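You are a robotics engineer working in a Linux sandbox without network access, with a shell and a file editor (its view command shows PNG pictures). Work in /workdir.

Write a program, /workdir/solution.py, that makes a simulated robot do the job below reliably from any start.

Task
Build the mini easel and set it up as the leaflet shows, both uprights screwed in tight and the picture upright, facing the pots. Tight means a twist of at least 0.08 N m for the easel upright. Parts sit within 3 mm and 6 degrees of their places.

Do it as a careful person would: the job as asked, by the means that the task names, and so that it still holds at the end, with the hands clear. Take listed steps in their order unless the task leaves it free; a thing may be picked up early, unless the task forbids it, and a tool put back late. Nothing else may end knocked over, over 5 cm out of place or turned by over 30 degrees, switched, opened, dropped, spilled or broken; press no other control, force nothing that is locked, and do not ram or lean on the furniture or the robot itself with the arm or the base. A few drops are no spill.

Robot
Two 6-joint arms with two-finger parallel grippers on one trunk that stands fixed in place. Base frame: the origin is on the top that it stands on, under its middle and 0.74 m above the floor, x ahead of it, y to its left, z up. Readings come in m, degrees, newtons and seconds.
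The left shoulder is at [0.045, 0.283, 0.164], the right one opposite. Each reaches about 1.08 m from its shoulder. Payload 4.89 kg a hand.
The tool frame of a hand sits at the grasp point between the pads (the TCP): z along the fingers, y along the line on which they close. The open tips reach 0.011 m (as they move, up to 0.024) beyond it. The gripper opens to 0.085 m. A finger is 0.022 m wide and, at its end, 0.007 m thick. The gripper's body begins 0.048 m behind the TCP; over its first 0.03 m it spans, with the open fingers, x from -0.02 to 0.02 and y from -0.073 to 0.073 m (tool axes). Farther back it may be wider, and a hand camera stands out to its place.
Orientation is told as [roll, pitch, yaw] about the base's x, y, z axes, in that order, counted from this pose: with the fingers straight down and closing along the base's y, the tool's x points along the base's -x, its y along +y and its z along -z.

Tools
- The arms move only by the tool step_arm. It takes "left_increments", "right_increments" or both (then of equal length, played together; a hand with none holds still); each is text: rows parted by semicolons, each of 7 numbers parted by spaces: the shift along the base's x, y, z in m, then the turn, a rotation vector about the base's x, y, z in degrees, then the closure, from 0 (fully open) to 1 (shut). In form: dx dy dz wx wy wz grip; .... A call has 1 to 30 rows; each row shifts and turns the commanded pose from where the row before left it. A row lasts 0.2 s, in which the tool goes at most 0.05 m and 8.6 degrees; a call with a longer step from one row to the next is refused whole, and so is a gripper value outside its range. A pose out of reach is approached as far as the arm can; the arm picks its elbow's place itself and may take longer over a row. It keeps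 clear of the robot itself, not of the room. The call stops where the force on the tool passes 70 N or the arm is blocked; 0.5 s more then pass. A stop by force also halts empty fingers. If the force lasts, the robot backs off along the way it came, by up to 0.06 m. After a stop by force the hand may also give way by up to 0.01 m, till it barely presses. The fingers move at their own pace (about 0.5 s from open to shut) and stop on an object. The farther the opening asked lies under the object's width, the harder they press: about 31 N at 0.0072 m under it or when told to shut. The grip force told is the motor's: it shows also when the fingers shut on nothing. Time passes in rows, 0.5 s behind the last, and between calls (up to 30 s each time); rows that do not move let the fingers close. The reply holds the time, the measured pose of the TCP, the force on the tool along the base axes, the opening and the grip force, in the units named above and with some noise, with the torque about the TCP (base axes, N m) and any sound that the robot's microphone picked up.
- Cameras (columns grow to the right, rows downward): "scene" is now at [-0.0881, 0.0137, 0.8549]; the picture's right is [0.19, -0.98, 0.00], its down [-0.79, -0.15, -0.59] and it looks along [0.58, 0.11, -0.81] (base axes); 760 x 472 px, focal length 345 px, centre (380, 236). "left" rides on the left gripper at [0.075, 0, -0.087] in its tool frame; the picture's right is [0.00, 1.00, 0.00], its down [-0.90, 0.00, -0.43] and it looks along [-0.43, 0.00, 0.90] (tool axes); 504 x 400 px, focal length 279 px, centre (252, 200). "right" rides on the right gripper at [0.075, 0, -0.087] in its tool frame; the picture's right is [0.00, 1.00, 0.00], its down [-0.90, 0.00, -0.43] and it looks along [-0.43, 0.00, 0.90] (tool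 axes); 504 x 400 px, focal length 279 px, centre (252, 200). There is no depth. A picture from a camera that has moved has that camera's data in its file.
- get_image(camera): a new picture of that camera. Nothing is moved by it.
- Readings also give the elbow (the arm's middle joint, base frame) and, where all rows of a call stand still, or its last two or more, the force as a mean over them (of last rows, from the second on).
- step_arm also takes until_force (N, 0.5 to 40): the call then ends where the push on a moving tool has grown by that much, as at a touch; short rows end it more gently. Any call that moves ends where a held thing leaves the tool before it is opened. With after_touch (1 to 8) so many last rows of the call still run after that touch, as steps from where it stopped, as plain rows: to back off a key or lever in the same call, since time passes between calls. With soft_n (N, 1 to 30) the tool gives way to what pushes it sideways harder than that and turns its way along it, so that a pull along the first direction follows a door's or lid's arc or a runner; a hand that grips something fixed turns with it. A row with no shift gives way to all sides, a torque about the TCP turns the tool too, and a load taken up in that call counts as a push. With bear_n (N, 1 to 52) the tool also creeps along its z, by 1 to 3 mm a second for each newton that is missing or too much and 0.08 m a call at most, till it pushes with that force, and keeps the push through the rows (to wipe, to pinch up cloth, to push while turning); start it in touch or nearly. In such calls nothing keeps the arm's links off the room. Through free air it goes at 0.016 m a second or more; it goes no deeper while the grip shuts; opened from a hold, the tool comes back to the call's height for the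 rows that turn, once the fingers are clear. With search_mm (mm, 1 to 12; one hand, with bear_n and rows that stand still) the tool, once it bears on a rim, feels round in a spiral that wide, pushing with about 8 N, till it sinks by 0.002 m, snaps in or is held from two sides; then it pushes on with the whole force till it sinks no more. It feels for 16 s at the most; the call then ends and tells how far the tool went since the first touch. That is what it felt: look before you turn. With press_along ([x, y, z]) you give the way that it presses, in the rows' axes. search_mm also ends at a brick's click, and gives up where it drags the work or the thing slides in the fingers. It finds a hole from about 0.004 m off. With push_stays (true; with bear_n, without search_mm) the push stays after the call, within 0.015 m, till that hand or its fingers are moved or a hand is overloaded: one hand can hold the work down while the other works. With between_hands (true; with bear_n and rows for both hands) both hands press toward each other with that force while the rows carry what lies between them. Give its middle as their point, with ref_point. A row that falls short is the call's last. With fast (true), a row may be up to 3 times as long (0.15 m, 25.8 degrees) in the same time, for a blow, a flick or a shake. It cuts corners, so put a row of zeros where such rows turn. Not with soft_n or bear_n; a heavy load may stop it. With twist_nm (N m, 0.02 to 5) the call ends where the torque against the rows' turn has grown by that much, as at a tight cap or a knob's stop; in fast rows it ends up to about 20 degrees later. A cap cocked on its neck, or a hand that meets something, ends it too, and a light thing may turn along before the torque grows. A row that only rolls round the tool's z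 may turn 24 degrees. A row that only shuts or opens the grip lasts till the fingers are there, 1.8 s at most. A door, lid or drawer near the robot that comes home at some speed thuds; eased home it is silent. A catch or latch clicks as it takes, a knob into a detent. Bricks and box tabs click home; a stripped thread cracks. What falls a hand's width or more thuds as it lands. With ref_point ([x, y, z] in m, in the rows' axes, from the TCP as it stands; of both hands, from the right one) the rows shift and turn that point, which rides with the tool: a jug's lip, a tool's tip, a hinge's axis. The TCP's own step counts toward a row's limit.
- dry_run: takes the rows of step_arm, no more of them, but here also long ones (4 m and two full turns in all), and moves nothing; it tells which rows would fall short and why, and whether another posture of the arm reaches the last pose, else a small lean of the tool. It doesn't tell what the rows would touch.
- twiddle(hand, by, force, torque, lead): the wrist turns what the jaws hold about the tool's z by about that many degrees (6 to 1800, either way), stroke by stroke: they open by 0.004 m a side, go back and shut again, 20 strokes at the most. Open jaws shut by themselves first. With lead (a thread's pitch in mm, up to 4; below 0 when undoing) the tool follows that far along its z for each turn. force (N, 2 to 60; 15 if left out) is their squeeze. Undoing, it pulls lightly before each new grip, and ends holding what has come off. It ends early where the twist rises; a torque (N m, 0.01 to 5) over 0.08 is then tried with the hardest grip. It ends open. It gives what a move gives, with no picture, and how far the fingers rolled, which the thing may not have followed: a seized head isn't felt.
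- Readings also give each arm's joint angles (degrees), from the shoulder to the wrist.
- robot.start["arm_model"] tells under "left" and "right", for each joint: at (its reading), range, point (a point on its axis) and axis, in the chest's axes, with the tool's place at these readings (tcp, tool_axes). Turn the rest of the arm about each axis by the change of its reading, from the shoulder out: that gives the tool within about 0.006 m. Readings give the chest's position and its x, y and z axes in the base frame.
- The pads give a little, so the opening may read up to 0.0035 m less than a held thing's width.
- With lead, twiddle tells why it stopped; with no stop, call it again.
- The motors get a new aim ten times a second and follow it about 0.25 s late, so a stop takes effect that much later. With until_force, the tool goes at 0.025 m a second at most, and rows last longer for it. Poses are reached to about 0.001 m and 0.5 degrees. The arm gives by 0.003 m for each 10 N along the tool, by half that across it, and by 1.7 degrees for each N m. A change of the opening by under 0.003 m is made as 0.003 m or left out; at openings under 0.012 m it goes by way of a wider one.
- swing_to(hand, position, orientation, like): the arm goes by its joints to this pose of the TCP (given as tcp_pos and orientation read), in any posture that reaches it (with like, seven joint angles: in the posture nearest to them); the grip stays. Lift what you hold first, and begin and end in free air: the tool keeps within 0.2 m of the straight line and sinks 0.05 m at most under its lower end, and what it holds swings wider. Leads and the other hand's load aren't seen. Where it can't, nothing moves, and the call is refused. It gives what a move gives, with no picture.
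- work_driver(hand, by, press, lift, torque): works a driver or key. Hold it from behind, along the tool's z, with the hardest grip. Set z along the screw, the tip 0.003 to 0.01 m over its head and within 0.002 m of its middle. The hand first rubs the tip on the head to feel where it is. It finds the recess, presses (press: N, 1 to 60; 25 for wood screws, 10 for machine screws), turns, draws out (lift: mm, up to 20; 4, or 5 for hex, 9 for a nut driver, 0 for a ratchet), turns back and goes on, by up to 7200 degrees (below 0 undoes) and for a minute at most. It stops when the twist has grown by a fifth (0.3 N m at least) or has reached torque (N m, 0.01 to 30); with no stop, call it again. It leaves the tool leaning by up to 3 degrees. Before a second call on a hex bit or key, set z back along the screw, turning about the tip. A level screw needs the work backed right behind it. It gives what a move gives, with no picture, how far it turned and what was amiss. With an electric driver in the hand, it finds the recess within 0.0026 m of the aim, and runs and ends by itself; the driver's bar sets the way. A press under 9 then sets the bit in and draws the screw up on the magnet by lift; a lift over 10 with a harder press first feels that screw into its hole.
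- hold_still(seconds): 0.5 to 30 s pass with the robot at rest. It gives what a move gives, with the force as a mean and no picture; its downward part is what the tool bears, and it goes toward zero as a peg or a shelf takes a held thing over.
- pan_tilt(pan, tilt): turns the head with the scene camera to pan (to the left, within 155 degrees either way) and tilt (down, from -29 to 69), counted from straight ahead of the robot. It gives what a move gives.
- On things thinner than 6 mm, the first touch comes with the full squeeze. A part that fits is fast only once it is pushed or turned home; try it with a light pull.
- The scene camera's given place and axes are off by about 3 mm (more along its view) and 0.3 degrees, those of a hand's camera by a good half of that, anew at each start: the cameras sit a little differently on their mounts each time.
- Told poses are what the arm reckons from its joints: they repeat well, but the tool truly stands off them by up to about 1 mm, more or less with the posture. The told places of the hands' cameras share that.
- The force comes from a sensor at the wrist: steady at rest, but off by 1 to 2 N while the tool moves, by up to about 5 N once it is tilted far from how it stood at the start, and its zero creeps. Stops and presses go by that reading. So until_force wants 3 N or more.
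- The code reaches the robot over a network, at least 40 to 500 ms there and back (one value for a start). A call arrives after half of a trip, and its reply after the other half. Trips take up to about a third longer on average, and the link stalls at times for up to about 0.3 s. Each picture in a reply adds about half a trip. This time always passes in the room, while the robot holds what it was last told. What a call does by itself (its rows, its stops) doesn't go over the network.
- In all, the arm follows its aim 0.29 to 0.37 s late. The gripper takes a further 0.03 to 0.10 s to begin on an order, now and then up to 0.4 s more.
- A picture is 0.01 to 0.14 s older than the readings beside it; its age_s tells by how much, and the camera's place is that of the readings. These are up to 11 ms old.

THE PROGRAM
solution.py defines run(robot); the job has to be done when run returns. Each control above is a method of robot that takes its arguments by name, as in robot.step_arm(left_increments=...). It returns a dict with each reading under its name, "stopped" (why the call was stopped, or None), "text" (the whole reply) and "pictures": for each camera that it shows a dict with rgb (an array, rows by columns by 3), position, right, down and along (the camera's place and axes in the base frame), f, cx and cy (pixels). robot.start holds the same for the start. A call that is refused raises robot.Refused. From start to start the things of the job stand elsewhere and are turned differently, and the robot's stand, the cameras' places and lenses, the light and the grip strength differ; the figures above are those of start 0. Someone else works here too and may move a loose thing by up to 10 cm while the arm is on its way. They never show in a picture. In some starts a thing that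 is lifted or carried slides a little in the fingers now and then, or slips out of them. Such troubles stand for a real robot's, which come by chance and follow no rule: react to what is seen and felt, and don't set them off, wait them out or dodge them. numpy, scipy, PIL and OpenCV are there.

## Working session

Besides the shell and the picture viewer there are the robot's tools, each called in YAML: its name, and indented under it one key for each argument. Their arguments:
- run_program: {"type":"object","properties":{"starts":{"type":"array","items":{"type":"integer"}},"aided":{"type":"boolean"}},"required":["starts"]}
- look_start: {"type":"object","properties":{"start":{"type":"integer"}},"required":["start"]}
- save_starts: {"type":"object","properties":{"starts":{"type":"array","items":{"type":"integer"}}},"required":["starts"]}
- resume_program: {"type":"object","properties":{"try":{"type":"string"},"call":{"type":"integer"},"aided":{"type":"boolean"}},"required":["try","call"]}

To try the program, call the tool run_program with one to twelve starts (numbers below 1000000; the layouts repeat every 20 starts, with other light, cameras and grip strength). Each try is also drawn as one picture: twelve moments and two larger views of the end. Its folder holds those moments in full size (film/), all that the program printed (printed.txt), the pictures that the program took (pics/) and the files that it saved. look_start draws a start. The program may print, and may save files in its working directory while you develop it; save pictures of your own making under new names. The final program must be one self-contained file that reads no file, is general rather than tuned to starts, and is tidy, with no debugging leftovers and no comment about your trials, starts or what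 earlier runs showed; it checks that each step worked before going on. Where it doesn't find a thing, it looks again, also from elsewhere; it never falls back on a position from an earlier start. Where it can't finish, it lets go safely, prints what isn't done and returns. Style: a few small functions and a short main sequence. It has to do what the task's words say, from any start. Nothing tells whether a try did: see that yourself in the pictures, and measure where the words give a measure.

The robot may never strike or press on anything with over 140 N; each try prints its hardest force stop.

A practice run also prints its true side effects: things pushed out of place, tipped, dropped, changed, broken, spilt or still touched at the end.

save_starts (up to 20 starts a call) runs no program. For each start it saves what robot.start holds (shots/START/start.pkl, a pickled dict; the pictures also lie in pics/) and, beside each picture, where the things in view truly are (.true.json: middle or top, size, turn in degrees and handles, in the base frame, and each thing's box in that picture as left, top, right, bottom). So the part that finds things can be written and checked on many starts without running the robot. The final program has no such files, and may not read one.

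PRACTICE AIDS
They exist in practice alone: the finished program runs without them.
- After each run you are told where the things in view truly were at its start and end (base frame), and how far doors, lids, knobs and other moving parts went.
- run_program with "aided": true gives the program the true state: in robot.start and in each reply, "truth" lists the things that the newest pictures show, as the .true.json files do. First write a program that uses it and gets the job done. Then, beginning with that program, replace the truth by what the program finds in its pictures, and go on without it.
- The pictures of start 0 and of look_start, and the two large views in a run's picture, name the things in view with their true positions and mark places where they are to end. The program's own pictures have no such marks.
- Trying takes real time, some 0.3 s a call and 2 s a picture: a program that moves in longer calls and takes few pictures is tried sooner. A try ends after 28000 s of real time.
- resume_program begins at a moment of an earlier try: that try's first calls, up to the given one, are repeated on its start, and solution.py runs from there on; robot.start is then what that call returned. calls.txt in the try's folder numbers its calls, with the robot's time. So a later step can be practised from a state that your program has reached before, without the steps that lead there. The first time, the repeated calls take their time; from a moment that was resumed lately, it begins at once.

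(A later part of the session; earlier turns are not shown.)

```bash
cd /workdir; cat src/f_bench.py
```

```text
# ---------------------------------------------------------------- finding things

class Bench:
    """The two arms, and all that is known of the table."""

    def __init__(self, robot):
        self.robot, self.arms = robot, (Arm(robot, 'left'), Arm(robot, 'right'))
        self.arms[0].other, self.arms[1].other = self.arms[::-1]
        self.parts, self.leaflet, self.fixtures = make_parts(), make_leaflet(), []
        self.base, self.seated, self.tones = self.parts['base'], [], {}

    def things(self, *but):
        return [thing for thing in (self.leaflet, *self.parts.values(), *self.fixtures)
                if thing.pose is not None and thing not in but]

    def loose(self):
        held = [arm.held for arm in self.arms]
        return [thing for thing in (self.leaflet, *self.parts.values()) if thing not in self.seated + held]

    def holder(self, part):
        return next((arm for arm in self.arms if arm.held is part), None)

    def on_table(self, points):
        return (points[..., 0].max(-1) < 690) & (np.abs(points[..., 1] - self.edge - 600).max(-1) < 570)

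    def arm_for(self, thing):
        return self.arms[int(thing.centre()[1] < 0)]

    def picture(self, arm=None):
        name = arm.name if arm else 'scene'
        view = View(self.robot.get_image(camera=name)['pictures'][name], self.arms, arm, self.tones.get(name))
        self.tones[name] = view.tone
        return view

    def go(self, arm, goals, margin=10, ghosts=()):
        """Takes the arm to the first of these poses that has room and a free way, and tells whether there was one.

        ghosts: things to come, for which the pose has to leave room too.
        """
        load = apply(arm.hold, arm.held.skin) if arm.held else None
        roomy = (goal for goal in goals if arm.room(goal, [*self.things(arm.held), *ghosts], load=load)[0] > margin)
        return any(arm.travel(goal, self.things()) for goal in islice(roomy, 6))

    def park(self, arm, ghosts=()):
        """Takes the arm to a high place on its own side, from where it overlooks that half of the table."""
        if np.allclose(arm.pose, arm.home, atol=0.05) and arm.room(arm.pose, [*self.things(arm.held), *ghosts])[0] > 10:
            return
        places = [*product((480, 430), (330, 260, 190)), *product((560, 640, 720), (330, 420, 240))]
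        if self.go(arm, [viewpoint((x, arm.side * y, 0), 470, 0, 12) for x, y in places], 15, ghosts):
            arm.home = arm.pose

    def reach(self, arm, goals, margin=10):
        """Like go, with the other arm out of the way first."""
        self.park(arm.other)
        if not self.go(arm, goals, margin):
            raise NoRoom('the %s arm has no free way' % arm.name)

    def reseat(self):
        for part in self.seated:
            part.pose = None if self.base.pose is None else self.place_of(part)

    def sunk(self, thing):
        """Whether a wooden part's pose lies deep in the base, whose own edges are easily taken for the part's."""
        depth = -gaps(apply(thing.pose, thing.skin), 0, {self.base} & {*self.things(thing)}, table=False).min()
        return 'wood' in thing.colours and depth > 8

    def blends(self, part):
        """Whether the part has the base's colour and lies on it or against it."""
        return 'wood' in part.colours and gaps(part.centre()[None], 0, [self.base], table=False)[0] < 30

    def on_base(self, part, views):
        """The poses on the base in which the part's outline fits best."""
        tries, things = [], self.things(part)
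        for rest, x, y, yaw in product(part.rests, range(-45, 46, 15), range(-65, 70, 18), range(-30, 31, 15)):
            ghost = part.at(self.base.pose @ shift(x, y, BASE_TOP) @ turn(Z, yaw) @ rest)
            if gaps(apply(ghost.pose, part.skin), 0, things).min() > -4:
                tries.append((fit([ghost], views, things, FLAT, 12)[1], ghost.pose))
        return [found for _, found in sorted(tries, key=lambda tried: -tried[0])[:8]]

    def search(self, thing, views):
        """Finds a thing anywhere on the table by its colour, or leaves its pose None."""
        best, spreads = (0, None), [FLAT] if thing in (self.base, self.leaflet) else [LEVEL, LOOSE]
        for thing.pose, match in (found for rest in thing.lies for found in spot(thing, rest, views, self.things(thing), self.edge)):
            support, score = refine(thing, views, self.things(), spreads, 12 + thing.radius / 20)
            if thing.on_decoy() or self.sunk(thing):
                continue
            if support > 0.6 and score + match > best[0]:
                best = score + match, thing.pose
            if support > 0.8 and match > 0.5:
                break
        thing.pose = best[1]

    def update(self, views, things):
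        """Forgets those of the things that are not where they were, and searches for all that are missing."""
        for thing in things:
            if thing.pose is not None and (thing.on_decoy() or fit([thing], views, self.things(), FLAT, 4)[0] < 0.55):
                thing.pose = None
        self.reseat()
        for thing in things:
            if thing.pose is None:
                self.search(thing, views)
                self.reseat()

    def survey(self, *wanted):
        """Looks over the table, and from other places as long as something is missing."""
        for arm in self.arms:
            self.park(arm)
        views = [self.picture(arm) for arm in (*self.arms, None)]
        self.update(views, self.loose())
        for (x, y), arm in product([(500, 100), (320, 350), (560, 480), (640, 200)], self.arms):
            if any(thing.pose is None for thing in self.loose()):
                self.park(arm.other)
                if self.go(arm, [viewpoint((x, arm.side * y, 0), 440, yaw, 12) for yaw in (0, 60, -60, 120, -120)]):
                    views = views[-5:] + [self.picture(arm), self.picture()]
                    self.update(views, [thing for thing in self.loose() if thing.pose is None])
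        for thing in wanted:
            if thing.pose is None:
                thing.decoys = []
                self.search(thing, views)
            if thing.pose is None and thing is not self.base and 'wood' in thing.colours:
                thing.pose = self.on_base(thing, views[-3:])[0]
            if thing.pose is None:
                raise Trouble('the %s is nowhere to be seen' % thing.name)

    def look(self, arm, thing, count):
        """Close pictures of a thing, from well apart directions."""
        centre, points, views = thing.centre(), apply(thing.pose, thing.skin[::5]), []
        tools = np.array([viewpoint(centre, distance + thing.radius, yaw, tilt)
                          for distance in (150, 230) for yaw in range(0, 360, 30) for tilt in (-15, 40)])
        room = arm.room(tools, self.things(), beside=arm.other.home)
        tools, room = tools[room > 20], room[room > 20]
        if not len(tools):
            raise NoRoom('the %s arm cannot get a view of the %s' % (arm.name, thing.name))
        rays = (tools @ arm.eye)[:, :3, 3] - centre
        worth = [arm.sight(tool, points, self.things(thing)) for tool in tools] - norm(rays, axis=1) / 400 + room / 80
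        worth -= arm.doubts(tools)
        rolls = arm_balls(arm.side, tools)[2]
        for _ in range(count):
            effort = np.abs(rolls - arm_balls(arm.side, arm.pose[None])[2]) + angle(tools[:, :3, 2], arm.pose[:3, 2])
            self.reach(arm, tools[np.argsort(effort / 500 - worth)[:8]])
            views.append(self.picture(arm))
            worth += np.minimum(angle(rays, views[-1].camera[:3, 3] - centre), 40) / 40
        return views

    def measure(self, part):
        """Measures a loose part from close by, and tells its ways of lying apart. Returns the confirmed share of its outline."""
        views, things, centre = self.look(self.arm_for(part), part, 3), self.things(), part.centre()
        starts = [part.pose] + [found for rest in part.lies for found, _ in spot(part, rest, views, self.things(part), self.edge)
                                if norm(apply(found, [part.middle])[0, :2] - centre[:2]) < 20 + part.radius / 2]
        starts += self.on_base(part, views) if self.blends(part) else []
        tries = [(0, 0, None)]
        for rank, part.pose in enumerate(starts):
            refine(part, views, things, [LEVEL, LOOSE], 8)
            support, score = refine(part, views, things, [LEVEL, LOOSE], 2)
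            overlap = np.clip(-gaps(apply(part.pose, part.corners), 0, self.things(part)).min(), 1.5, 8)
            if not self.sunk(part):
                tries.append((score - overlap / 50 - 0.03 * bool(rank), support, part.pose))
        _, support, part.pose = max(tries, key=lambda tried: tried[0])
        if support < 0.62:
            part.pose = None
            raise Trouble('the %s is not where it was' % part.name)
        part.pose = shift(z=max(0, -apply(part.pose, part.corners)[:, 2].min())) @ part.pose
        return support

    def find_again(self, part, arm, spread):
        """A last look at a part, from where the arm is."""
        view = self.picture(arm)
        for reach in (5, 2):
            support = fit([part], [view], self.things(), spread, reach)[0]
        if support < 0.6:
            raise Trouble('the %s has moved' % part.name)

    def measure_easel(self, views):
        group = [self.base] + [part for part in self.seated if 'upright' in part.name]
        for reach in (6, 2):
            support = fit(group, views, self.things(*[arm.held for arm in self.arms]), FLAT, reach)[0]
            self.reseat()
        if support < 0.55:
            raise Trouble('the easel is not where it was')

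    def measure_hold(self, arm, again=False):
        """Measures how the held thing sits in the fingers. Returns the picture, with that thing masked out."""
        view, thing, pivot = self.picture(arm), arm.held, arm.pose @ shift(z=10)
        before = apply(thing.pose, thing.corners)
        support = fit([thing], [view], self.things(), np.array(GRIPPED) / 8, 2, pivot)[0] if again else 0
        best = support, support, thing.pose
        for swing, sag, side in product((0, 9, -9, 18, -18), np.arange(0, thing.radius / 4, 8), (0, 1.6, -1.6)):
            if best[1] < 0.92:
                thing.pose = pivot @ shift(*-sag * pivot[2, :3] * (1, 0, 1)) @ turn(Y, swing) @ shift(0, side, -10) @ arm.hold
                for reach in (6, 2):
                    support = fit([thing], [view], self.things(), GRIPPED, reach, pivot)[0]
                slid = norm(apply(thing.pose, thing.corners) - before, axis=1).max()
                best = max(best, (support - np.sqrt(slid) / 20, support, thing.pose), key=lambda tried: tried[0])
        if best[1] < 0.55:
            raise BadHold('the %s has moved in the fingers' % thing.name)
        thing.pose, arm.hold = best[2], inv(arm.pose) @ best[2]
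        view.free = view.without([thing], 4)
        return view

    def place_of(self, part):
        return self.base.pose @ shift(*STEPS[part.name][0])

    def confirm(self, part, arm):
        """Looks whether the part sits in its place, and counts it as built in if so."""
        for count in (2, 3):
            part.pose = self.place_of(part)
            views = self.look(arm, part, count)
            self.measure_easel(views)
            part.pose = self.place_of(part)
            for reach in (6, 2):
                support = fit([part], views, self.things(), (4, 4, 4, 1, 1, 1), reach)[0]
            if support < 0.72:
                part.pose = None
            elif norm(between(self.place_of(part), part.pose)[:3]) < 2.5:
                self.seated.append(part)
                self.reseat()
                return True
        return False

    def calibrate(self, arm):
        """Corrects the camera's mount by pictures of the base from three sides."""
        views = []
        for yaw in (90, -90, 170 * arm.side):
            self.reach(arm, [viewpoint(self.base.centre(), distance, yaw + off) for off in (0, 25, -25) for distance in (280, 340)])
            views.append(self.picture(arm))
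        refine(self.base, views, self.things(), [FLAT], 8)
        if fit([self.base], views, self.things(), FLAT, 4, calibrate=True)[0] < 0.7:
            arm.mount = SAME
            raise Trouble('the base is not where it was')

    def take_stock(self):
        """The first look: the leaflet and the table's edge, then all the parts and their boards."""
        view = self.picture()
        self.edge = table_edge(view)
        self.fixtures = make_room(self.edge)
        self.update([view], [self.leaflet, self.base, self.parts['canvas']])
        self.survey(self.leaflet, self.base)
        for name, board in make_boards().items():
            if self.parts[name].pose is not None:
                marker = self.parts[name].pose
                self.fixtures.append(board.at(shift(*marker[:2, 3]) @ turn(Z, heading(marker))))
```

```bash
cd /workdir; cat src/g_handle.py src/h_main.py
```

```text
# ---------------------------------------------------------------- handling things

LIFT, HOVER, UNFIT = 70 * Z, 28, -50


def ease(bench, arm, part, tools, way, opening, beside=None):
    """For each tool pose, how well the arm can come in from that far along the way (-inf where it cannot)."""
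    if not len(tools):
        return np.zeros(0)
    steps = np.array([shift(*way * share) for share in np.linspace(0, 1, int(norm(way) / 30) + 2)])
    beside = arm.other.home if beside is None else beside
    room = arm.room(steps[:, None] @ tools, bench.things(part), opening, beside=beside, snug=True)
    room = room.reshape(len(steps), -1).min(0)
    strain = 0.04 * angle(tools[:, :3, 2], -Z) + 0.01 * np.abs(arm_balls(arm.side, tools)[2])
    return np.where(room > 0, np.minimum(room, 18) - strain - 12 * arm.doubts(tools), -np.inf)


def placings(bench, arm, part, hold, width):
    """The tool poses that put the part, held so, in its place from above, and how well each goes (-inf if not at all)."""
    tools = bench.place_of(part) @ part.twins @ inv(hold)
    tools = tools[tools[:, 2, 2] < -0.25]
    return tools, ease(bench, arm, part, tools, (STEPS[part.name][1] + HOVER) * Z, width + 14)


def holds(bench, part):
    """Each arm with each grasp and its width, and how well the part can be built in so (below UNFIT if not at all)."""
    return [(arm, tool, width, placings(bench, arm, part, inv(tool), width)[1].max(initial=3 * UNFIT) - rank / 2)
            for arm, (rank, (tool, width)) in product(bench.arms, enumerate(part.grasps))]


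def picks(bench, part, where, choices):
    """The ways to take the part from that pose, the best first, as (score, arm, grasp, width, opening)."""
    found = []
    for (arm, tool, width, placing), spare in product(choices, (18, 10)):
        grasps = (part.twins @ tool)[(where @ part.twins @ tool)[:, 2, 2] < -0.25]
        scores = ease(bench, arm, part, where @ grasps, LIFT, width + spare)
        if scores.max(initial=-np.inf) > -np.inf:
            score = placing + scores.max() + spare / 3 + arm.side * np.clip(where[1, 3] / 50, -4, 4)
            found.append((score, arm, grasps[scores.argmax()], width, width + spare))
    return sorted(found, key=lambda pick: -pick[0])


def meetings(bench, giver, part, hold, opening, choices):
    """Yields tool poses that offer the part so that the other hand gets a grasp fit to build it in, with that grasp and its width."""
    taker, options = giver.other, []
    for (arm, tool, width, placing), twin in product(choices, part.twins[::max(1, len(part.twins) // 8)]):
        grip, hand = hold @ twin @ tool, hand_balls(round(width + 20))
        points = apply(grip @ np.array([SAME, shift(z=-30)]), hand[:, :3])
        if arm is taker and placing > UNFIT and gaps(points, hand[:, 3], [hand_at(SAME, opening + 24)], table=False).min() > 6:
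            options.append((placing, axes(Z - grip[:3, 2] + grip[:3, 3] / 1000, -Z - grip[:3, 2] + X / 20), tool, width))
    places = product((0, 35, -35), (0, 30, -30), (580, 520, 640), (80, 0))
    for (pitch, yaw, x, y), (_, frame, tool, width) in product(places, sorted(options, key=lambda option: -option[0])[:12]):
        offer = shift(x, giver.side * y, 370) @ turn(Z, yaw) @ turn(Y, pitch) @ axes(-giver.side * Y, Z) @ inv(frame)
        if giver.room(offer, bench.things(part), opening, apply(hold, part.skin), taker.home)[0] > 15:
            tools = offer @ hold @ part.twins @ tool
            room = taker.room(tools[:, None] @ np.array([SAME, shift(z=-60)]), bench.things(part), width + 20, beside=offer)
            room = room.reshape(-1, 2).min(1)
            scores = np.where(room > 6, np.minimum(room, 18) - 0.01 * np.abs(arm_balls(taker.side, tools)[2]), -np.inf)
            if scores.max() > -np.inf:
                yield offer, part.twins[scores.argmax()] @ tool, width


def close_in(arm, thing, tool, width, way):
    """From the start of the way in: feels its way to the thing and grips it."""
    start, goal = arm.pose, thing.pose @ tool
    near = shift(*unit(way) * 12) @ goal
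    arm.line(shift(*way * 0.7) @ goal)
    arm.play(np.concatenate([glide(arm.pose, near), glide(near, goal, pace=3)]), until_force=7)
    if norm(arm.pose[:3, 3] - goal[:3, 3]) < 4 and arm.take(thing, width):
        return
    arm.fingers(width + 18)
    arm.line(start, 15)
    raise Trouble('the fingers missed the %s' % thing.name)


def shoves(bench, part, choices):
    """Yields ways to push the part to where it can be gripped, the best first, as (arm, tool pose behind the part, push)."""
    points, centre, things = apply(part.pose, part.skin), part.centre(), bench.things(part)
    heights = apply(part.pose, part.solids[0].corners)[:, 2]

    def is_free(push):
        swept = points + np.linspace(0.2, 1, 5)[:, None, None] * push
        new = all(norm(centre + push - aim) > 20 for aim in part.shoved)
        return new and bench.on_table(centre + 1.5 * push[None]) and gaps(swept, 0, things, table=False).min() > -3

    def gain(push):
        headroom = gaps(centre + push + np.outer((60, 130), Z), 110, things, table=False).mean()
        return headroom - norm(push) / 5 + 60 * bool(picks(bench, part, shift(*push) @ part.pose, choices))

    for push in sorted(filter(is_free, (*circle(35, 16), *circle(70, 16), *circle(110, 16))), key=gain, reverse=True):
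        way, side, tools = unit(push), np.cross(Z, unit(push)), []
        for level, gap in product(np.linspace(heights.min() + 5, heights.max() - 5, 3), (22, 14)):
            touched = points[(points[:, 2] > level) & (np.abs((points - centre) @ side) < 15)]
            tip = (centre + way * (((touched - centre) @ way).min(initial=0) - gap)) * (1, 1, 0) + level * Z
            tools += [axes(lean - Z, facing, tip) @ shift(z=-finger_tip(0))
                      for lean, facing in product((0 * X, *circle(0.7, 8)), (way, -way, side, -side))]
        tools = np.array(tools)
        for arm in (bench.arm_for(part), bench.arm_for(part).other):
            free = tools[ease(bench, arm, None, tools, LIFT, 0) > -np.inf]
            scores = ease(bench, arm, part, free, push + 18 * way, 0) - free[:, 2, 3] / 4
            if scores.max(initial=-np.inf) > -np.inf:
                yield arm, free[scores.argmax()], push


def dislodge(bench, part, choices):
    """With shut fingers, pushes a part that cannot be gripped where it lies toward free room."""
    for arm, tool, push in islice(shoves(bench, part, choices), 6):
        arm.width = 0
        bench.park(arm.other)
        if bench.go(arm, [shift(*LIFT) @ tool], 0):
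            if not arm.line(tool, 5, until_force=7):
                arm.line(shift(*push + 18 * unit(push)) @ tool, 5, until_force=10)
            arm.line(shift(*LIFT - 6 * unit(push)) @ arm.pose, 15)
            part.shoved.append(part.centre() + push)
            part.pose = None
            return


def fetch(bench, part):
    """Measures a loose part, or a like one that is better placed, and picks it up."""
    if part.pose is None:
        bench.survey(part)
    choices = holds(bench, part)
    alike = [other for other in bench.loose() if other.solids is part.solids and other.pose is not None]
    if len(alike) > 1:
        best = max(alike, key=lambda other: max([pick[0] for pick in picks(bench, other, other.pose, choices)], default=-np.inf))
        part.pose, best.pose = best.pose, part.pose
    part.decoys.append(part.centre())
    if bench.measure(part) > 0.9 and not bench.blends(part):
        part.decoys = []
    ways = picks(bench, part, part.pose, choices)
    leading = (way for way in ways if way[0] > UNFIT or next(meetings(bench, way[1], part, inv(way[2]), way[3], choices), None))
    for _, arm, tool, width, arm.width in chain(leading, ways[:8]):
        bench.park(arm.other)
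        if bench.go(arm, [shift(*LIFT) @ part.pose @ tool], 0):
            bench.find_again(part, arm, FLAT)
            close_in(arm, part, tool, width, LIFT)
            part.decoys = []
            arm.line(shift(*LIFT) @ arm.pose, 15)
            return
    dislodge(bench, part, choices)
    raise NoRoom('no grasp of the %s has room' % part.name)


def hand_over(bench, giver, part):
    """Passes the part to the other hand, which takes it so that it can be built in."""
    taker = giver.other
    for offer, tool, width in islice(meetings(bench, giver, part, giver.hold, giver.opening, holds(bench, part)), 6):
        bench.park(taker)
        if not bench.go(giver, [offer]):
            continue
        bench.measure_hold(giver)
        way, taker.width = -60 * (part.pose @ tool)[:3, 2], width + 20
        if bench.go(taker, [shift(*way) @ part.pose @ tool], 4):
            with suppress(Trouble):     # the giver's fingers may hide most of a small part
                bench.find_again(part, taker, (3, 3, 3, 0.3, 0.3, 0.3))
            close_in(taker, part, tool, width, way)
            giver.release(24)
            giver.line(giver.pose @ shift(z=-70), 20)
            return
    raise BadHold('the %s cannot be built in as it is held' % part.name)


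def aims(bench, arm, part, guess):
    """Brings the held part over its place. Yields the tool pose that should put it home, then others, each after a new look."""
    height, seat = STEPS[part.name][1], inv(bench.base.pose) @ guess @ arm.hold

    def home():
        return bench.base.pose @ seat @ inv(arm.hold)

    def blur(tool):
        """How badly the base shows from there, and how much of a wooden part has the base behind it."""
        base, eye = bench.base, (tool @ arm.eye)[:3, 3]
        behind = base.solids[0].hides(base.pose, eye, eye + 10 * (apply(tool @ arm.hold, part.skin) - eye))
        top = apply(base.pose, base.skin[base.skin[:, 2] == BASE_TOP][::4] + Z)
        return round(('wood' in part.colours) * behind.mean() - arm.sight(tool, top, bench.things()), 1)

    for attempt, offset in enumerate([0 * X, 0 * X, *circle(1.5, 6)]):
        aside = [shift(*step + (height + rise) * Z) @ home() for rise in (50, 120) for step in (*circle(110, 8), *circle(170, 8))]
        bench.reach(arm, sorted(aside, key=blur))
        first = bench.measure_hold(arm, again=attempt > 0)
        bench.measure_easel([first])
        bench.reach(arm, [shift(z=height + HOVER) @ home()], 0)
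        bench.measure_easel([first, bench.measure_hold(arm, again=True)])
        yield shift(*offset) @ home()
        arm.line(shift(z=height + HOVER + home()[2, 3] - arm.pose[2, 3]) @ arm.pose, 15)
    raise BadHold('the %s does not go home' % part.name)


def lower(arm, home, height):
    """Lowers the held part until it meets something, gently at both ends. Returns how far it is from home."""
    for level, pace in ((height - 10, 3), (8, 20), (-3, 2)):
        if level < arm.pose[2, 3] - home[2, 3] - 3 and arm.line(shift(z=level) @ home, pace, until_force=8):
            break
    return arm.pose[2, 3] - home[2, 3]


def build_in(bench, arm, part):
    """Puts the held part in its place and lets go."""
    height = STEPS[part.name][1]
    tools, scores = placings(bench, arm, part, arm.hold, arm.opening)
    for home in aims(bench, arm, part, tools[scores.argmax()]):
        try:
            if not arm.settle(shift(z=height + 6) @ home) or lower(arm, home, height) > 4.5:
                continue
        except Slipped:
            print('the %s slipped over its place' % part.name)
        arm.held = None
        arm.fingers(arm.grip_width + 14)
        arm.line(shift(z=height + 40) @ home, 20)
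        return


def touch(arm, home):
    """Sets the stud down from over this pose, and returns the height at which the tool comes to rest (nan if it does not)."""
    arm.settle(shift(z=STUD_LENGTH + 4) @ home)
    arm.line(home, 1.5, until_force=4)
    for _ in range(3):
        arm.play([arm.pose] * 4, bear_n=4)
        if arm.force[2] > 2.2:
            return arm.pose[2, 3]
    return np.nan


def screw_in(bench, arm, rod):
    """Feels for the socket, where the stud sinks deeper than on the wood beside it, and screws the rod in until it is tight."""
    tools, scores = placings(bench, arm, rod, arm.hold, 16)
    miss = np.abs(arm_balls(arm.side, tools)[2] + 120) + 360 * (scores == -np.inf)
    for home in aims(bench, arm, rod, tools[miss.argmin()]):
        surface = touch(arm, shift(*-10 * bench.base.pose[:3, 1]) @ home)
        arm.line(shift(z=9) @ arm.pose, 10)
        if touch(arm, home) < surface - 0.8:
            break
    arm.held = None
    arm.play([arm.pose @ turn(Z, 8 * row) for row in range(1, 31)], bear_n=4)
    arm.width = 30
    for _ in range(3):
        reply = arm.call('twiddle', hand=arm.name, by=1080, lead=PITCH, torque=0.12)
        tight = 'twist' in str(reply['stopped'])
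        if tight:
            break
    else:
        arm.take(rod, 16)
    arm.line(shift(z=60) @ arm.pose, 15)
    if not tight:
        raise Trouble('the %s does not get tight' % rod.name)


def install(bench, part):
    """One step of the leaflet, from wherever the part is now."""
    if not bench.holder(part):
        maybe_home = part.pose is None or norm(between(bench.place_of(part), part.pose)[:3]) < 10
        if maybe_home and bench.confirm(part, bench.arm_for(bench.base)):
            return
        fetch(bench, part)
    arm = bench.holder(part)
    if placings(bench, arm, part, arm.hold, arm.opening)[1].max(initial=-np.inf) == -np.inf:
        hand_over(bench, arm, part)
        arm = arm.other
    (screw_in if 'upright' in part.name else build_in)(bench, arm, part)
    if not bench.confirm(part, arm):
        raise Trouble('the %s is not in its place' % part.name)


def free_places(bench, part):
    """Poses in which the part could rest on the bare table, from the middle outward."""
    spots = [np.array([x, y, 0]) for x in range(360, 660, 35) for y in np.arange(80, 1130, 35) + bench.edge]
    for rest, place in product(part.rests, sorted(spots, key=lambda spot: norm(spot - (550, part.centre()[1] / 2, 0)))):
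        yaws = [0] if len(part.twins) > 2 and rest[2, 2] > 0.9 else range(0, 360, 30)
        poses = np.array([shift(*place) @ turn(Z, yaw) @ rest for yaw in yaws])
        points = apply(poses, part.skin)
        yield from poses[bench.on_table(points) & (gaps(points, 0, bench.things(part), table=False).min(1) > 15)]


def set_down(bench, arm):
    """Stands what the arm holds on a free spot, if possible on one from where it can be taken and built in."""
    part, options = arm.held, []
    choices = [choice for choice in holds(bench, part) if choice[3] > UNFIT]
    for place in free_places(bench, part):
        tools = place @ part.twins @ inv(arm.hold)
        tools = tools[tools[:, 2, 2] < -0.3]
        scores = ease(bench, arm, part, tools, LIFT, arm.opening + 14)
        if scores.max(initial=0) > 0:
            later = [pick[0] for pick in picks(bench, part, place, choices)]
            options.append((min(scores.max(), 8) + max(later, default=UNFIT) - len(options) / 3, tools[scores.argmax()]))
            if len(options) > (8 if later else 60):
                break
    bench.reach(arm, [shift(*LIFT) @ tool for _, tool in sorted(options, key=lambda option: -option[0])], 0)
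    lower(arm, shift(*-LIFT) @ arm.pose, 15)
    arm.release()
    arm.line(shift(*LIFT) @ arm.pose, 20)


def grip_leaflet(bench, goal):
    """Takes the leaflet by its upper edge, so that the arm has room all the way to the goal. Returns the arm."""
    leaflet, options = bench.leaflet, []
    stations = glide(leaflet.pose, goal, pace=30)
    ghosts = [leaflet.at(frame) for frame in (leaflet.pose, stations[len(stations) // 2], goal)]
    for arm, (tool, width) in product(bench.arms, leaflet.grasps):
        way = -60 * (leaflet.pose @ tool)[:3, 2]
        scores = [ease(bench, arm, leaflet, (frame @ tool)[None], way, 40)[0] for frame in (leaflet.pose, goal)]
        scores += [3 * gaps(*arm_balls(arm.side, (ghost.pose @ tool)[None])[:2], [ghost]).min() for ghost in ghosts]
        if min(scores) > 0:
            options.append((min(scores) - abs(tool[0, 3]) / 50, arm, tool, width, way))
    for _, arm, tool, width, way in sorted(options, key=lambda option: -option[0]):
        arm.width = 40
        bench.park(arm.other, ghosts)
        if bench.go(arm, [shift(*way) @ leaflet.pose @ tool], 0):
            close_in(arm, leaflet, tool, width, way)
            return arm
    raise NoRoom('the leaflet cannot be taken hold of')


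def slide_leaflet(bench, goal):
    """Slides the leaflet's stand over the table to the goal."""
    leaflet = bench.leaflet
    bench.survey(leaflet)
    arm = grip_leaflet(bench, goal)
    try:
        arm.line(goal @ inv(arm.hold), 10)
    finally:
        arm.release(36)
        arm.line(arm.pose @ shift(z=-60), 15)
    bench.park(arm)
    bench.update([bench.picture()], [leaflet])
    if leaflet.pose is None or norm(between(leaflet.pose, goal) * (1, 1, 0, 0, 0, 2)) > 25:
        raise Trouble('the leaflet is not where it should be')


# ---------------------------------------------------------------- the job

def persist(bench, step, *arguments, tries=14):
    """Does a step, and after a mishap takes a new look at the table and tries again, at last with narrower margins."""
    trouble = None
    for attempt in range(tries):
        for arm in bench.arms:
            arm.daring = np.clip(attempt - 2, 0, 6)
        try:
            if trouble:
                bench.survey(bench.base)
                if isinstance(trouble, BadHold) or attempt % 3 == 0:
                    empty_hands(bench)
            return step(*arguments)
        except Trouble as mishap:
            trouble = mishap
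            print('%s: %s' % (step.__name__, trouble))
            for arm in bench.arms:
                if arm.pose is not arm.home and not isinstance(trouble, Slipped):
                    arm.mishaps.append(arm.pose)
    raise trouble


def empty_hands(bench):
    for arm in bench.arms:
        if arm.held:
            set_down(bench, arm)


def cramped(bench):
    """Whether the leaflet keeps an arm from reaching out over its side of the table."""
    return any(arm.room(shift(520, arm.side * 450, 100) @ DOWN, [bench.leaflet])[0] < 0 for arm in bench.arms)


def build(bench):
    """Follows the leaflet, which is slid out of the arms' way meanwhile if need be."""
    leaflet_place, moved = bench.leaflet.pose, cramped(bench)
    if moved:
        persist(bench, slide_leaflet, bench, shift(max(leaflet_place[0, 3], 200)) @ turn(Z, 90))
    try:
        for arm in bench.arms:
            persist(bench, bench.calibrate, arm)
        for name in STEPS:
            persist(bench, install, bench, bench.parts[name])
    finally:
        persist(bench, empty_hands, bench)
        if moved:
            persist(bench, slide_leaflet, bench, leaflet_place)
        for arm in bench.arms:
            persist(bench, bench.park, arm)


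def run(robot):
    bench = Bench(robot)
    try:
        for arm in bench.arms:
            arm.unfold()
        persist(bench, bench.take_stock)
        build(bench)
        print('The easel is built.')
    except Trouble as trouble:
        missing = [name for name in STEPS if bench.parts[name] not in bench.seated]
        print('Gave up, because %s. Not in place: %s.' % (trouble, ', '.join(missing) or 'the leaflet or the hands'))
```

```bash
cd /workdir; cat src/b_parts.py; sed -n 150,269p src/e_see.py
```

```text
# ---------------------------------------------------------------- the kit

# The parts have their origin underneath and stand as in the finished easel, whose front is -y.
BASE_TOP, ROD_LENGTH, STUD_LENGTH, PITCH = 26, 222, 7, 1.25
ROD_TOP = BASE_TOP + ROD_LENGTH

# The leaflet's steps in their order: each part's place on the base, and how far above it the way is free.
STEPS = {
    'upright 1': ((-55, 45, BASE_TOP), STUD_LENGTH),
    'upright 2': ((55, 45, BASE_TOP), STUD_LENGTH),
    'collar 1': ((-55, 45, BASE_TOP), ROD_TOP - BASE_TOP),
    'collar 2': ((55, 45, BASE_TOP), ROD_TOP - BASE_TOP),
    'ledge': ((0, 45, 50), ROD_TOP - 50),
    'canvas': ((0, 26.2, 72), ROD_TOP - 72),
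    'clamp': ((0, 45, 202), ROD_TOP - 202 + 8),
    'crest': ((0, 45, 237), ROD_TOP - 237),
    'beaker': ((-75, -40, 16), 10),
    'tub': ((75, -40, 16), 10),
}


def finger_tip(opening):
    """How far the finger tips reach beyond the TCP."""
    return np.sqrt(57.5 ** 2 - (opening / 2 - 5.5) ** 2) - 33


def grasp(point, width, tilt=0, yaw=0, beyond=0):
    """A grasp across y whose finger tips end beyond the point; a positive tilt lifts the camera."""
    return shift(*point) @ turn(Z, yaw) @ turn(Y, tilt) @ DOWN @ shift(z=beyond - finger_tip(width)), width


def make_parts():
    def bores(height, radius, xs=(-55, 55)):
        return [(x, 0, z, radius, facing) for x in xs for z, facing in ((height, 1), (0, -1))]

    def from_above(xs, y, z, width, tilts=(0,), roll=0):
        """Grasps across a long part that is rolled so, with the finger tips down to z."""
        return [(turn(X, -roll) @ grasp((x * way, y, z + 11 * abs(np.sin(np.radians(tilt)))), width, tilt, 90 - 90 * way)[0], width)
                for tilt in tilts for x in xs for way in (1, -1)]

    def rolled(*rolls):
        return [SAME] + [turn(X, roll) for roll in rolls]

    spins, ends, leans = [turn(Z, yaw) for yaw in range(0, 360, 15)], (45, -45), (0, 30, -30)
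    lying = turn(Y, 90)
    sockets = [(*STEPS[name][0][:2], BASE_TOP, radius, 1)
               for name, radius in (('upright 1', 4), ('upright 2', 4), ('beaker', 22.75), ('tub', 22.75))]
    arch = [(x, y, z) for x, rise, _ in circle(72)[:21] for y in (-14, 14) for z in (0, 16 + rise * 16 / 72)]
    stretcher = [(x * (90 - a), y * (8.5 - b), 65 + z * (65 - c)) for x, y, z in product((-1, 1), repeat=3) for a, b, c in 1.2 * (1 - np.eye(3))]
    rod = dict(solids=[lathed([(8, 0), (8, ROD_LENGTH - 6), (5, ROD_LENGTH)], 'wood'),
                       lathed([(3, -STUD_LENGTH), (4, 1 - STUD_LENGTH), (4, 0)], 'steel')],
               mark=(0, 0, -3), rests=[lying], levels=(11, 26), twins=spins,
               grasps=[grasp((0, 0, ROD_LENGTH - 33), 16), *[grasp((0, 0, z), 16, 90, beyond=depth) for z in (110, 75, 40, 15, 200) for depth in (11, 6)]])
    collar = dict(solids=[lathed([(22, 0), (22, 24)], 'green')], holes=bores(24, 8.3, [0]), rests=[SAME, lying],
                  twins=spins + [spin @ shift(z=24) @ turn(X, 180) for spin in spins],
                  grasps=[grasp((0, 0, z), 44, tilt, beyond=8.5) for z, tilt in [*product((19, 23), (55, 65)), (14, 0), (16, 30), (12, 90)]])
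    pot = dict(rests=[SAME, lying, turn(X, 180)], twins=spins,
               grasps=[grasp((0, 0, 39), 44, tilt, beyond=13) for tilt in (15, 30, -15, -30, 45, -45, 60)]
               + [grasp((0, 0, z), 44, tilt, beyond=13) for z, tilt in ((23, 90), (23, -90), (14, 130), (14, -130))])
    parts = [
        Thing('base', [block((-120, 120), (-75, 75), (0, BASE_TOP), 'wood')], sockets, levels=[0]),
        Thing('canvas', [Solid(stretcher, 'white')], mark=(0, -9, 35), rests=rolled(90, -90), levels=(7, 26),
              grasps=from_above([-12], 0, 78, 17, (0, 15, 25)) + from_above([-12], 0, 100, 17, (0, 25, -25))),
        Thing('ledge', [block((-90, 90), (-36, 18), (0, 22), 'wood'), block((-90, 90), (-36, -29.5), (20, 31), 'wood')],
              bores(22, 8.6), rests=rolled(190, 90, -90), levels=(21, 4),
              grasps=from_above([41], -9, 3.5, 54, (55, 62)) + from_above(ends, 9, -17, 54, leans, 180)
              + from_above(ends, -11, -10, 22, leans, 90) + from_above(ends, 15.5, 10, 31, leans, -90)
              + from_above([0], -32.75, 22.5, 6.5) + from_above(ends, -9, 4, 54)),
        Thing('crest', [Solid(arch, 'wood')], bores(0, 8.5)[1::2], rests=rolled(90, 180), levels=(23, 4), twins=[SAME, turn(Z, 180)],
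              grasps=(from_above((0, -25), 0, 6, 28, (0, 20, -20)) + from_above(ends[::-1], 0, 6, 28, leans)
                      + from_above(ends, 0, -22, 28, leans, 180) + from_above((30, -30), -15.5, -9, 31, leans, 90)
                      + from_above((30, -30), 15.5, -9, 31, leans, -90))[::2]),
        Thing('upright 1', **rod), Thing('upright 2', **rod),
        Thing('clamp', [block((-72, 72), (-37, 14), (0, 12), 'green'), block((-25, 25), (-37, -32), (-8, 2), 'green')],
              bores(12, 8.8), rests=rolled(180, 90, -90),
              grasps=from_above((0, 25, -25, 50), -11.5, 2.5, 51, (0, 20, -20)) + from_above(ends, 11.5, -9.5, 51, leans, 180)
              + from_above(ends, -6, -12, 12, leans, 90) + from_above(ends, 6, 10, 12, leans, -90)),
        Thing('collar 1', **collar), Thing('collar 2', **collar),
        Thing('beaker', [lathed([(21, 0), (22, 1.5), (22, 55)], 'blue')], [(0, 0, 55, 19, 1)], **pot),
        Thing('tub', [lathed([(21, 0), (22, 1.5), (22, 35)], 'pink'), lathed([(23, 35), (23, 45), (21.5, 46.5)], 'white')], **pot),
    ]
    return {part.name: part for part in parts}


def make_leaflet():
    """The leaflet on its stand, with grasps along its upper edge."""
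    panel = shift(0, -96.5, 0) @ turn(X, -30)
    grasps = [grasp((x, 1.5, 290), 3, tilt, yaw, beyond=8)
              for x in (0, -70, 70, -180, 180) for tilt in (-60, -30, 0, 30, 60) for yaw in (0, 180)]
    return Thing('leaflet', [block((-210, 210), (-96.5, 96.5), (0, 3), 'white'),
                             block((-210, 210), (0, 3), (0, 305), 'white', panel)],
                 levels=[0], grasps=[(panel @ tool, width) for tool, width in grasps])


def make_boards():
    """The boards that the kit is laid out on, each counted from the table under the part that marks it."""
    cradles = [block((x - 4, x + 4), (46, 121), (9, 25)) for x in (-70, 70)]
    rails = [block((-115, 20), (y - 4, y + 4), (9, 21)) for y in (-103, -184)]
    return {'ledge': Thing('board', [block((-140, 140), (-116, 124), (-20, 9)), *cradles]),
            'canvas': Thing('board', [block((-120, 120), (-248, 32), (-20, 9)), block((-60, 60), (-16, 16), (9, 25)), *rails])}


def make_room(edge):
    """The robot's middle post and, counted from the table's right edge, the pillar, the low wall and the socket bar."""
    walls = [block((186, 342), (-150, -6), (-100, 1000), 'white'), block((160, 390), (-400, -120), (-100, 330), 'white')]
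    return [Thing('post', [lathed([(55, 0), (55, 240)])]).at(SAME), Thing('pillar', walls).at(shift(y=edge)),
            Thing('bar', [block((-180, -134), (0, 750), (0, 250))]).at(shift(y=edge))]
    near = [thing for thing in things if thing not in group and None not in thing.colours] + group
    for stage in (1, 0.7, 0.45, 0.3, 0.15, 0.05, 0):
        rows = []
        for view, thing in product(views, group):
            seen = outline(view, thing, near)
            if seen:
                points, normals, colours, rims, faint = seen
                pixels, depth = view.project(points)
                scale = view.lens[0, 0] / depth
                offsets, clear = find_edges(view, pixels, normals, colours, round(2.5 + stage * reach * scale.mean()))
                local = np.c_[normals, -((pixels - view.lens[:2, 2]) * normals).sum(1) / view.lens[0, 0]] * scale[:, None]
                push, lever = local @ view.camera[:3, :3].T @ pivot[:3, :3], apply(inv(pivot), points) - moved[:3]
                own = np.cross(apply(inv(view.camera), points), local)
                slopes = np.c_[push, np.radians(np.cross(lever, push)), -local, -np.radians(own)]
                slack = 0.6 + (0.4 if view.arm else 4) * scale + 0.5 * stage * reach * scale
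                rows.append((slopes, offsets, np.minimum(clear / 0.3, 1), slack, rims, faint))
        if not rows:
            return 0, 0
        slopes, misses, weights, slack, rims, faint = map(np.concatenate, zip(*rows))
        step = np.zeros(12)
        for width in (2, 1, 0.7, 0.5):
            trust = weights * (1 - 0.6 * faint) / (1 + ((misses - slopes @ step) / (width * slack)) ** 2) ** 2 / (2 * slack) ** 2
            step = np.linalg.solve(slopes.T * trust @ slopes + np.diag(stiffness),
                                   slopes.T * trust @ misses - stiffness * (moved + np.r_[np.zeros(6), mount]))
        moved += step
        for thing, first in zip(group, start):
            thing.pose = pivot @ nudge(moved[:6]) @ inv(pivot) @ first
        if calibrate:
            arm.mount = nudge(mount + moved[6:])
    confirmed = (np.abs(misses - slopes @ step) < slack) & (weights > 0.25)
    support = confirmed.sum() / max((confirmed | ~faint).sum(), 25)
    return support, (support + min(support, confirmed.mean()) + (confirmed[rims].sum() + 4) / (rims.sum() + 6)) / 2


def mark_seen(thing, view):
    """Yields how plainly the picture shows a grey or blue spot where the thing has its mark, if it can tell."""
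    point = apply(thing.pose, [thing.mark])
    pixel, depth = view.project(point)
    column, row = pixel[0].round().astype(int)
    size = int(5 * view.lens[0, 0] / max(depth[0], 50))
    patch = np.s_[max(row - size, 0):row + size + 1, max(column - size, 0):column + size + 1]
    if (size > 1 and min(row, column) > 0 and view.free[patch].sum() == (2 * size + 1) ** 2
            and not thing.solids[0].hides(thing.pose, view.camera[:3, 3], point)[0]):
        red, chroma = view.rgb[patch][..., 0] + 4, view.chroma[patch] - view.tone
        warmth = red * (1 - 0.6 * np.exp(chroma[..., 1] - chroma[..., 0]))
        yield np.clip(1 - warmth.min() / (0.4 * np.median(red)), 0, 1)


def mouth_seen(beaker, view):
    """Yields how plainly the end that the picture shows is as it should be: the mouth darker than its rim, the bottom not."""
    for height, facing in ((55, 1), (0, -1)):
        rings = apply(beaker.pose, [circle(radius) + height * Z for radius in (15, 20.5)])
        pixels, ray = np.array([view.project(ring)[0] for ring in rings]), view.camera[:3, 3] - rings[0, 0]
        if norm(ray) < 550 and facing * unit(ray) @ beaker.pose[:3, 2] > 0.25 and sample(view.free, pixels).all():
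            inside, rim = np.median(sample(view.rgb, pixels).sum(-1) + 12, axis=1)
            yield np.clip(0.5 + 2 * facing * (0.72 - inside / rim), 0, 1)


def right_way_round(thing, views):
    """How plainly the pictures show that the thing's ends are not mixed up (0.5 if they cannot tell)."""
    test = mark_seen if thing.mark else mouth_seen if thing.name == 'beaker' else None
    return np.mean([score for view in views if test for score in test(thing, view)] or [0.5])


def spot(thing, rest, views, things, edge):
    """Where on the table the pictures show the colour and the footprint of the thing, resting that way.

    Yields up to three poses, the likeliest first, each with its match (1 at best).
    """
    alike = [other for other in things if other.colours & (thing.colours | {'white'})]
    low, high = apply(rest, thing.solids[0].corners)[:, 2].min(), apply(rest, thing.solids[0].corners)[:, 2].max()
    rim = -8 if thing.solids[0].colour == 'white' else 35      # a grey floor would pass for white
    table = list(product((-90, 710 + rim), (edge - rim, edge + 1200 + rim), [0]))
    votes, seen, main = 0, 0, 0
    for view in views:
        free = (1 - view.clear_of([table])) * view.without([other for other in alike if other.name != 'base'])
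        weight = free * (1 + view.without(alike)) / 2       # the base's wood counts half, for a part may lie on it
        likes = [weight * view.likeness(solid.colour, view.chroma) for solid in thing.solids if solid.colour != 'steel']
        main = np.maximum(main, view.from_above(likes[0], (low + high) / 2))
        for height in low + (high - low) * np.array([0.2, 0.55, 0.9]):
            votes, seen = votes + view.from_above(np.max(likes, axis=0), height), seen + view.from_above(free, height)
    evidence, poses, matches = votes / np.maximum(seen, 2) * (cv2.dilate(main, np.ones((21, 21))) > 0.4), [], []
    size = int(norm(apply(rest, thing.corners)[:, :2], axis=1).max() / 2.5) + 8
    standing = thing.solids[0].is_round and abs(rest[2, 2]) > 0.9
    for yaw in [0] if standing else np.arange(0, 180, min(10, 180 / size)):
        poses.append(turn(Z, yaw) @ rest)
        cells = (apply(poses[-1], thing.corners)[:, 1::-1] / 2.5 + size).round().astype(np.int32)
        inside = cv2.fillConvexPoly(np.zeros((2 * size + 1,) * 2, np.uint8), cv2.convexHull(cells), 1)
        around = cv2.dilate(inside, np.ones((13, 13), np.uint8)) - cv2.dilate(inside, np.ones((3, 3), np.uint8))
        matches.append(cv2.filter2D(evidence, -1, inside / inside.sum() - 0.6 * around / around.sum(), borderType=0))
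    matches = np.array(matches)
    matches[:, :94] = 0     # where the robot stands
    for _ in range(3):
        best, row, column = np.unravel_index(matches.argmax(), matches.shape)
        if matches[best, row, column] > 0.3:
            yield shift(*apply(TABLE_GRID[0], [(row, column, 0)])[0]) @ poses[best], matches[best, row, column]
        matches[:, max(row - 16, 0):row + 17, max(column - 16, 0):column + 17] = 0


def refine(thing, views, things, spreads, reach):
    """Fits the thing either way round, freer only where that fits better. Returns its confirmed share and a score."""
    tries, first = [], thing.pose
    turns = [0] if thing.solids[0].is_round and abs(first[2, 2]) > 0.7 else [0, 180]
    for start in [thing.turned(turn(Z, yaw)) for yaw in turns]:
        for freedom, spread in enumerate(spreads):
            thing.pose = start
            if spread is not LOOSE:
                thing.pose = thing.levelled()
            support, score = fit([thing], views, things, spread, reach)
            tries.append((score + support * right_way_round(thing, views) - 0.06 * freedom, support, thing.pose))
    score, support, thing.pose = max(tries, key=lambda tried: tried[0])
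    return support, score


def table_edge(view):
    """The y of the right edge of the table, which is 1200 mm long and lighter than the floor."""
    green, like = view.rgb[..., 1], view.likeness('table', view.chroma)
    light = green > 0.7 * np.median(view.from_above(green, 0)[170:310, 150:450])
    votes = view.from_above((light * (0.3 + (like > 0.1)) - 0.5) * view.free, 0)[10:320].sum(0)
    return apply(TABLE_GRID[0], [(0, np.convolve(votes, np.ones(480), 'valid').argmax(), 0)])[0, 1]
```

```bash
cd /workdir; sed -n 1,149p src/e_see.py
```

```text
# ---------------------------------------------------------------- seeing

# Colours as log(red / green) and log(blue / green) less the table's, and how far they scatter.
COLOURS = {'table': (0, 0, 0.06), 'wood': (0.19, -0.19, 0.11), 'green': (-0.43, 0, 0.2), 'white': (-0.1, 0.17, 0.1),
           'pink': (0.4, 0.35, 0.22), 'blue': (-0.7, 0.9, 0.55), 'steel': (-0.1, 0.2, 0.12)}
TABLE_GRID = shift(-100, -760, 0) @ np.diag([2.5, 2.5, 1, 1]), (340, 608)


# How far a thing may be off in shift and turn: flat on the table, level at any height, anyhow, in the fingers.
FLAT, LEVEL, LOOSE = (10, 10, 0.3, 0.05, 0.05, 10), (10, 10, 6, 0.05, 0.05, 10), (10, 10, 8, 15, 15, 15)
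GRIPPED = (4, 0.5, 3, 0.3, 4, 0.3)


class View:
    """A picture, its camera, and the pixels that the robot itself leaves free."""

    def __init__(self, picture, arms, arm=None, tone=None):
        self.told, self.arm, self.rgb = camera_pose(picture), arm, np.asarray(picture['rgb'], np.float32)
        self.lens = np.array([[picture['f'], 0, picture['cx'] - 0.5], [0, picture['f'], picture['cy'] - 0.5], [0, 0, 1]])
        red, green, blue = cv2.split(cv2.GaussianBlur(self.rgb, (0, 0), 0.7) + 4)
        unclipped = np.maximum(red, green * (green / blue) ** 0.85)     # in bright light, red is the first to clip
        logs = np.log(np.dstack([np.where(red > 255, unclipped, red), green, blue]))
        self.chroma = logs[..., ::2] - logs[..., 1:2]
        self.free = np.ones(self.rgb.shape[:2], np.uint8)
        bodies = [apply(each.pose, solid.corners) for each in arms for solid in hand_at(each.pose, each.opening).solids]
        ball = 1.15 * np.vstack([apply(turn(axis, 90), circle(1, 12)) for axis in (X, Y, Z)])
        bodies += [centre + radius * ball for each in arms if each is not arm for centre, radius in zip(*each.balls(each.pose))]
        self.free = self.clear_of(bodies, 4)
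        if tone is None:
            table = self.free > self.clear_of([list(product((320, 700), (-490, 490), [0]))])
            tone = np.median(self.chroma[table], axis=0)
        self.tone = tone

    @property
    def camera(self):
        return self.told @ self.arm.mount if self.arm else self.told

    def project(self, points):
        """Pixels and depths of points."""
        local = apply(inv(self.camera), points) @ self.lens.T
        return local[:, :2] / np.maximum(local[:, 2:], 1), local[:, 2]

    def clear_of(self, bodies, margin=0):
        """The free pixels that none of these convex bodies covers."""
        mask = np.zeros_like(self.free)
        for corners in map(np.array, bodies):
            depth = self.project(corners)[1] - 15
            cuts = [corners[i] + (corners[j] - corners[i]) * depth[i] / (depth[i] - depth[j])
                    for i, j in product(np.flatnonzero(depth > 0), np.flatnonzero(depth <= 0))]
            corners = np.array([*corners[depth > 0], *cuts])
            if len(corners):
                cv2.fillConvexPoly(mask, cv2.convexHull(self.project(corners)[0].round().astype(np.int32)), 1)
        return self.free * (1 - cv2.dilate(mask, np.ones((2 * margin + 1,) * 2, np.uint8)))

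    def without(self, things, margin=1):
        return self.clear_of([apply(thing.pose, solid.corners) for thing in things for solid in thing.solids], margin)

    def likeness(self, colour, chroma):
        *centre, scatter = COLOURS[colour]
        return 1 / (1 + (((chroma - self.tone - centre) / scatter) ** 2).sum(-1) ** 2)

    def from_above(self, image, height):
        """An image of this camera, laid on the level plane at that height."""
        frame = inv(self.camera) @ shift(z=height) @ TABLE_GRID[0]
        warp = self.lens @ frame[:3, [1, 0, 3]]
        rows, columns = TABLE_GRID[1]
        flat = cv2.warpPerspective(image.astype(np.float32), warp, (columns, rows), flags=cv2.WARP_INVERSE_MAP | 1)
        return flat * (warp[2, 0] * np.arange(columns) + warp[2, 1] * np.arange(rows)[:, None] + warp[2, 2] > 0)


def outline(view, thing, things, gap=4):
    """Points on the thing's visible outline and hole rims.

    Each comes with its outward image direction, its colour, whether it is on a rim and whether its own colour lies behind it.
    """
    eye, found = view.camera[:3, 3], []
    loops = [(apply(thing.pose, solid.corners), solid, 1) for solid in thing.solids]
    for x, y, z, radius, facing in thing.holes:
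        rim = apply(thing.pose, circle(radius) + (x, y, z))
        if facing * unit(eye - rim[0]) @ thing.pose[:3, 2] > 0.35:
            loops.append((rim, thing.solids[0], -1))
    for corners, solid, sign in loops:
        pixels, depth = view.project(corners)
        order = cv2.convexHull(pixels.astype(np.float32), returnPoints=False)[:, 0]
        a, b = order, np.roll(order, -1)
        lengths = norm(pixels[b] - pixels[a], axis=1) * (np.minimum(depth[a], depth[b]) > 10)
        ends = np.cumsum(lengths)
        at = np.arange(1, ends[-1], max(ends[-1] / 400, gap if sign > 0 else gap / 2))
        i = np.searchsorted(ends, at)
        share = (1 - (ends[i] - at) / lengths[i]) / depth[b[i]]
        share = share / (share + (ends[i] - at) / lengths[i] / depth[a[i]])
        points = corners[a[i]] + share[:, None] * (corners[b[i]] - corners[a[i]])
        normals = sign * unit(pixels[b[i]] - pixels[a[i]])[:, ::-1] * (1, -1)
        spots = view.project(points)[0].round().astype(int)
        keep = ((spots > 3) & (spots < np.array(view.free.shape[::-1]) - 4)).all(1)
        keep[keep] = view.free[spots[keep, 1], spots[keep, 0]] > 0
        beside = points + np.c_[normals, np.zeros(len(normals))] @ view.camera[:3, :3].T * (0.6 if sign > 0 else 0)
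        faint = np.zeros(len(points), bool)
        for other in things:
            for piece in other.solids:
                if piece is not solid or other is not thing:
                    keep &= ~piece.hides(other.pose, eye, beside)
                    if sign > 0 and piece.colour == solid.colour:
                        behind = piece.hides(other.pose, eye, eye + 10 * (beside - eye))
                        keep &= ~behind | (other is not thing)
                        faint |= behind
        found += [(points[i], normals[i], solid.colour, sign < 0, faint[i]) for i in np.flatnonzero(keep)]
    return [np.array(column) for column in zip(*found)]


def sample(image, pixels):
    return cv2.remap(image, pixels.astype(np.float32), None, cv2.INTER_LINEAR, borderMode=cv2.BORDER_REPLICATE)


def find_edges(view, pixels, normals, colours, reach):
    """Along each normal, the offset of the likeliest border of that colour, and how clear it is."""
    offsets = np.arange(-reach - 3, reach + 3.1, 0.5)
    line = pixels[:, None] + offsets[:, None] * normals[:, None]
    sideways = normals[:, None, ::-1] * (1, -1)
    rgb = np.mean([sample(view.rgb, line + k * sideways) for k in (-1.2, 0, 1.2)], axis=0)
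    opponent = rgb @ np.array([[2, -2, 0], [0, -2, 2], [0.33, 0.33, 0.33]]).T / (rgb.mean((1, 2), keepdims=True) + 30)
    slope = norm(opponent[:, 4:] - opponent[:, :-4], axis=-1)[:, 2:-2]
    chroma, like = sample(view.chroma, line), np.zeros(line.shape[:2])
    for colour in set(colours):
        like[colours == colour] = view.likeness(colour, chroma[colours == colour])
    inner, outer = like[:, :-8], like[:, 8:]
    clear = np.sqrt(slope) * (0.15 + inner) * (1 - 0.6 * outer) * (sample(view.free, line) > 0)[:, 4:-4]
    peaks = (slope[:, 1:-1] >= slope[:, 2:]) & (slope[:, 1:-1] > slope[:, :-2])
    offsets = offsets[5:-5]
    best = (clear[:, 1:-1] * peaks * np.exp(-0.5 * (offsets / reach) ** 2)).argmax(1)
    rows = np.arange(len(best))
    before, peak, after = (slope[rows, best + k] for k in range(3))
    fine = 0.25 * (before - after) / np.minimum(before - 2 * peak + after, -1e-6)
    return offsets[best] + fine.clip(-0.3, 0.3), clear[rows, best + 1] * peaks[rows, best] * (peak > 0.05)


def fit(group, views, things, spread, reach=12, pivot=None, calibrate=False):
    """Moves a rigid group of things until its outline lies on the pictures' edges.

    spread: how far it may be off, in the pivot's frame; reach: how far, in mm, edges are sought at first;
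    calibrate: also corrects the camera's mount.
    Returns the share of the outline that is confirmed, and a score that also minds faint edges and hole rims.
    """
    start, moved, arm = [thing.pose for thing in group], np.zeros(12), views[0].arm
    pivot = shift(*group[0].centre()) if pivot is None else pivot
    mount = as_step(arm.mount) if calibrate else np.zeros(6)
    stiffness = 1 / np.r_[spread, np.array([2, 2, 2, 0.2, 0.2, 0.2]) * (1 if calibrate else 1e-3)] ** 2
```

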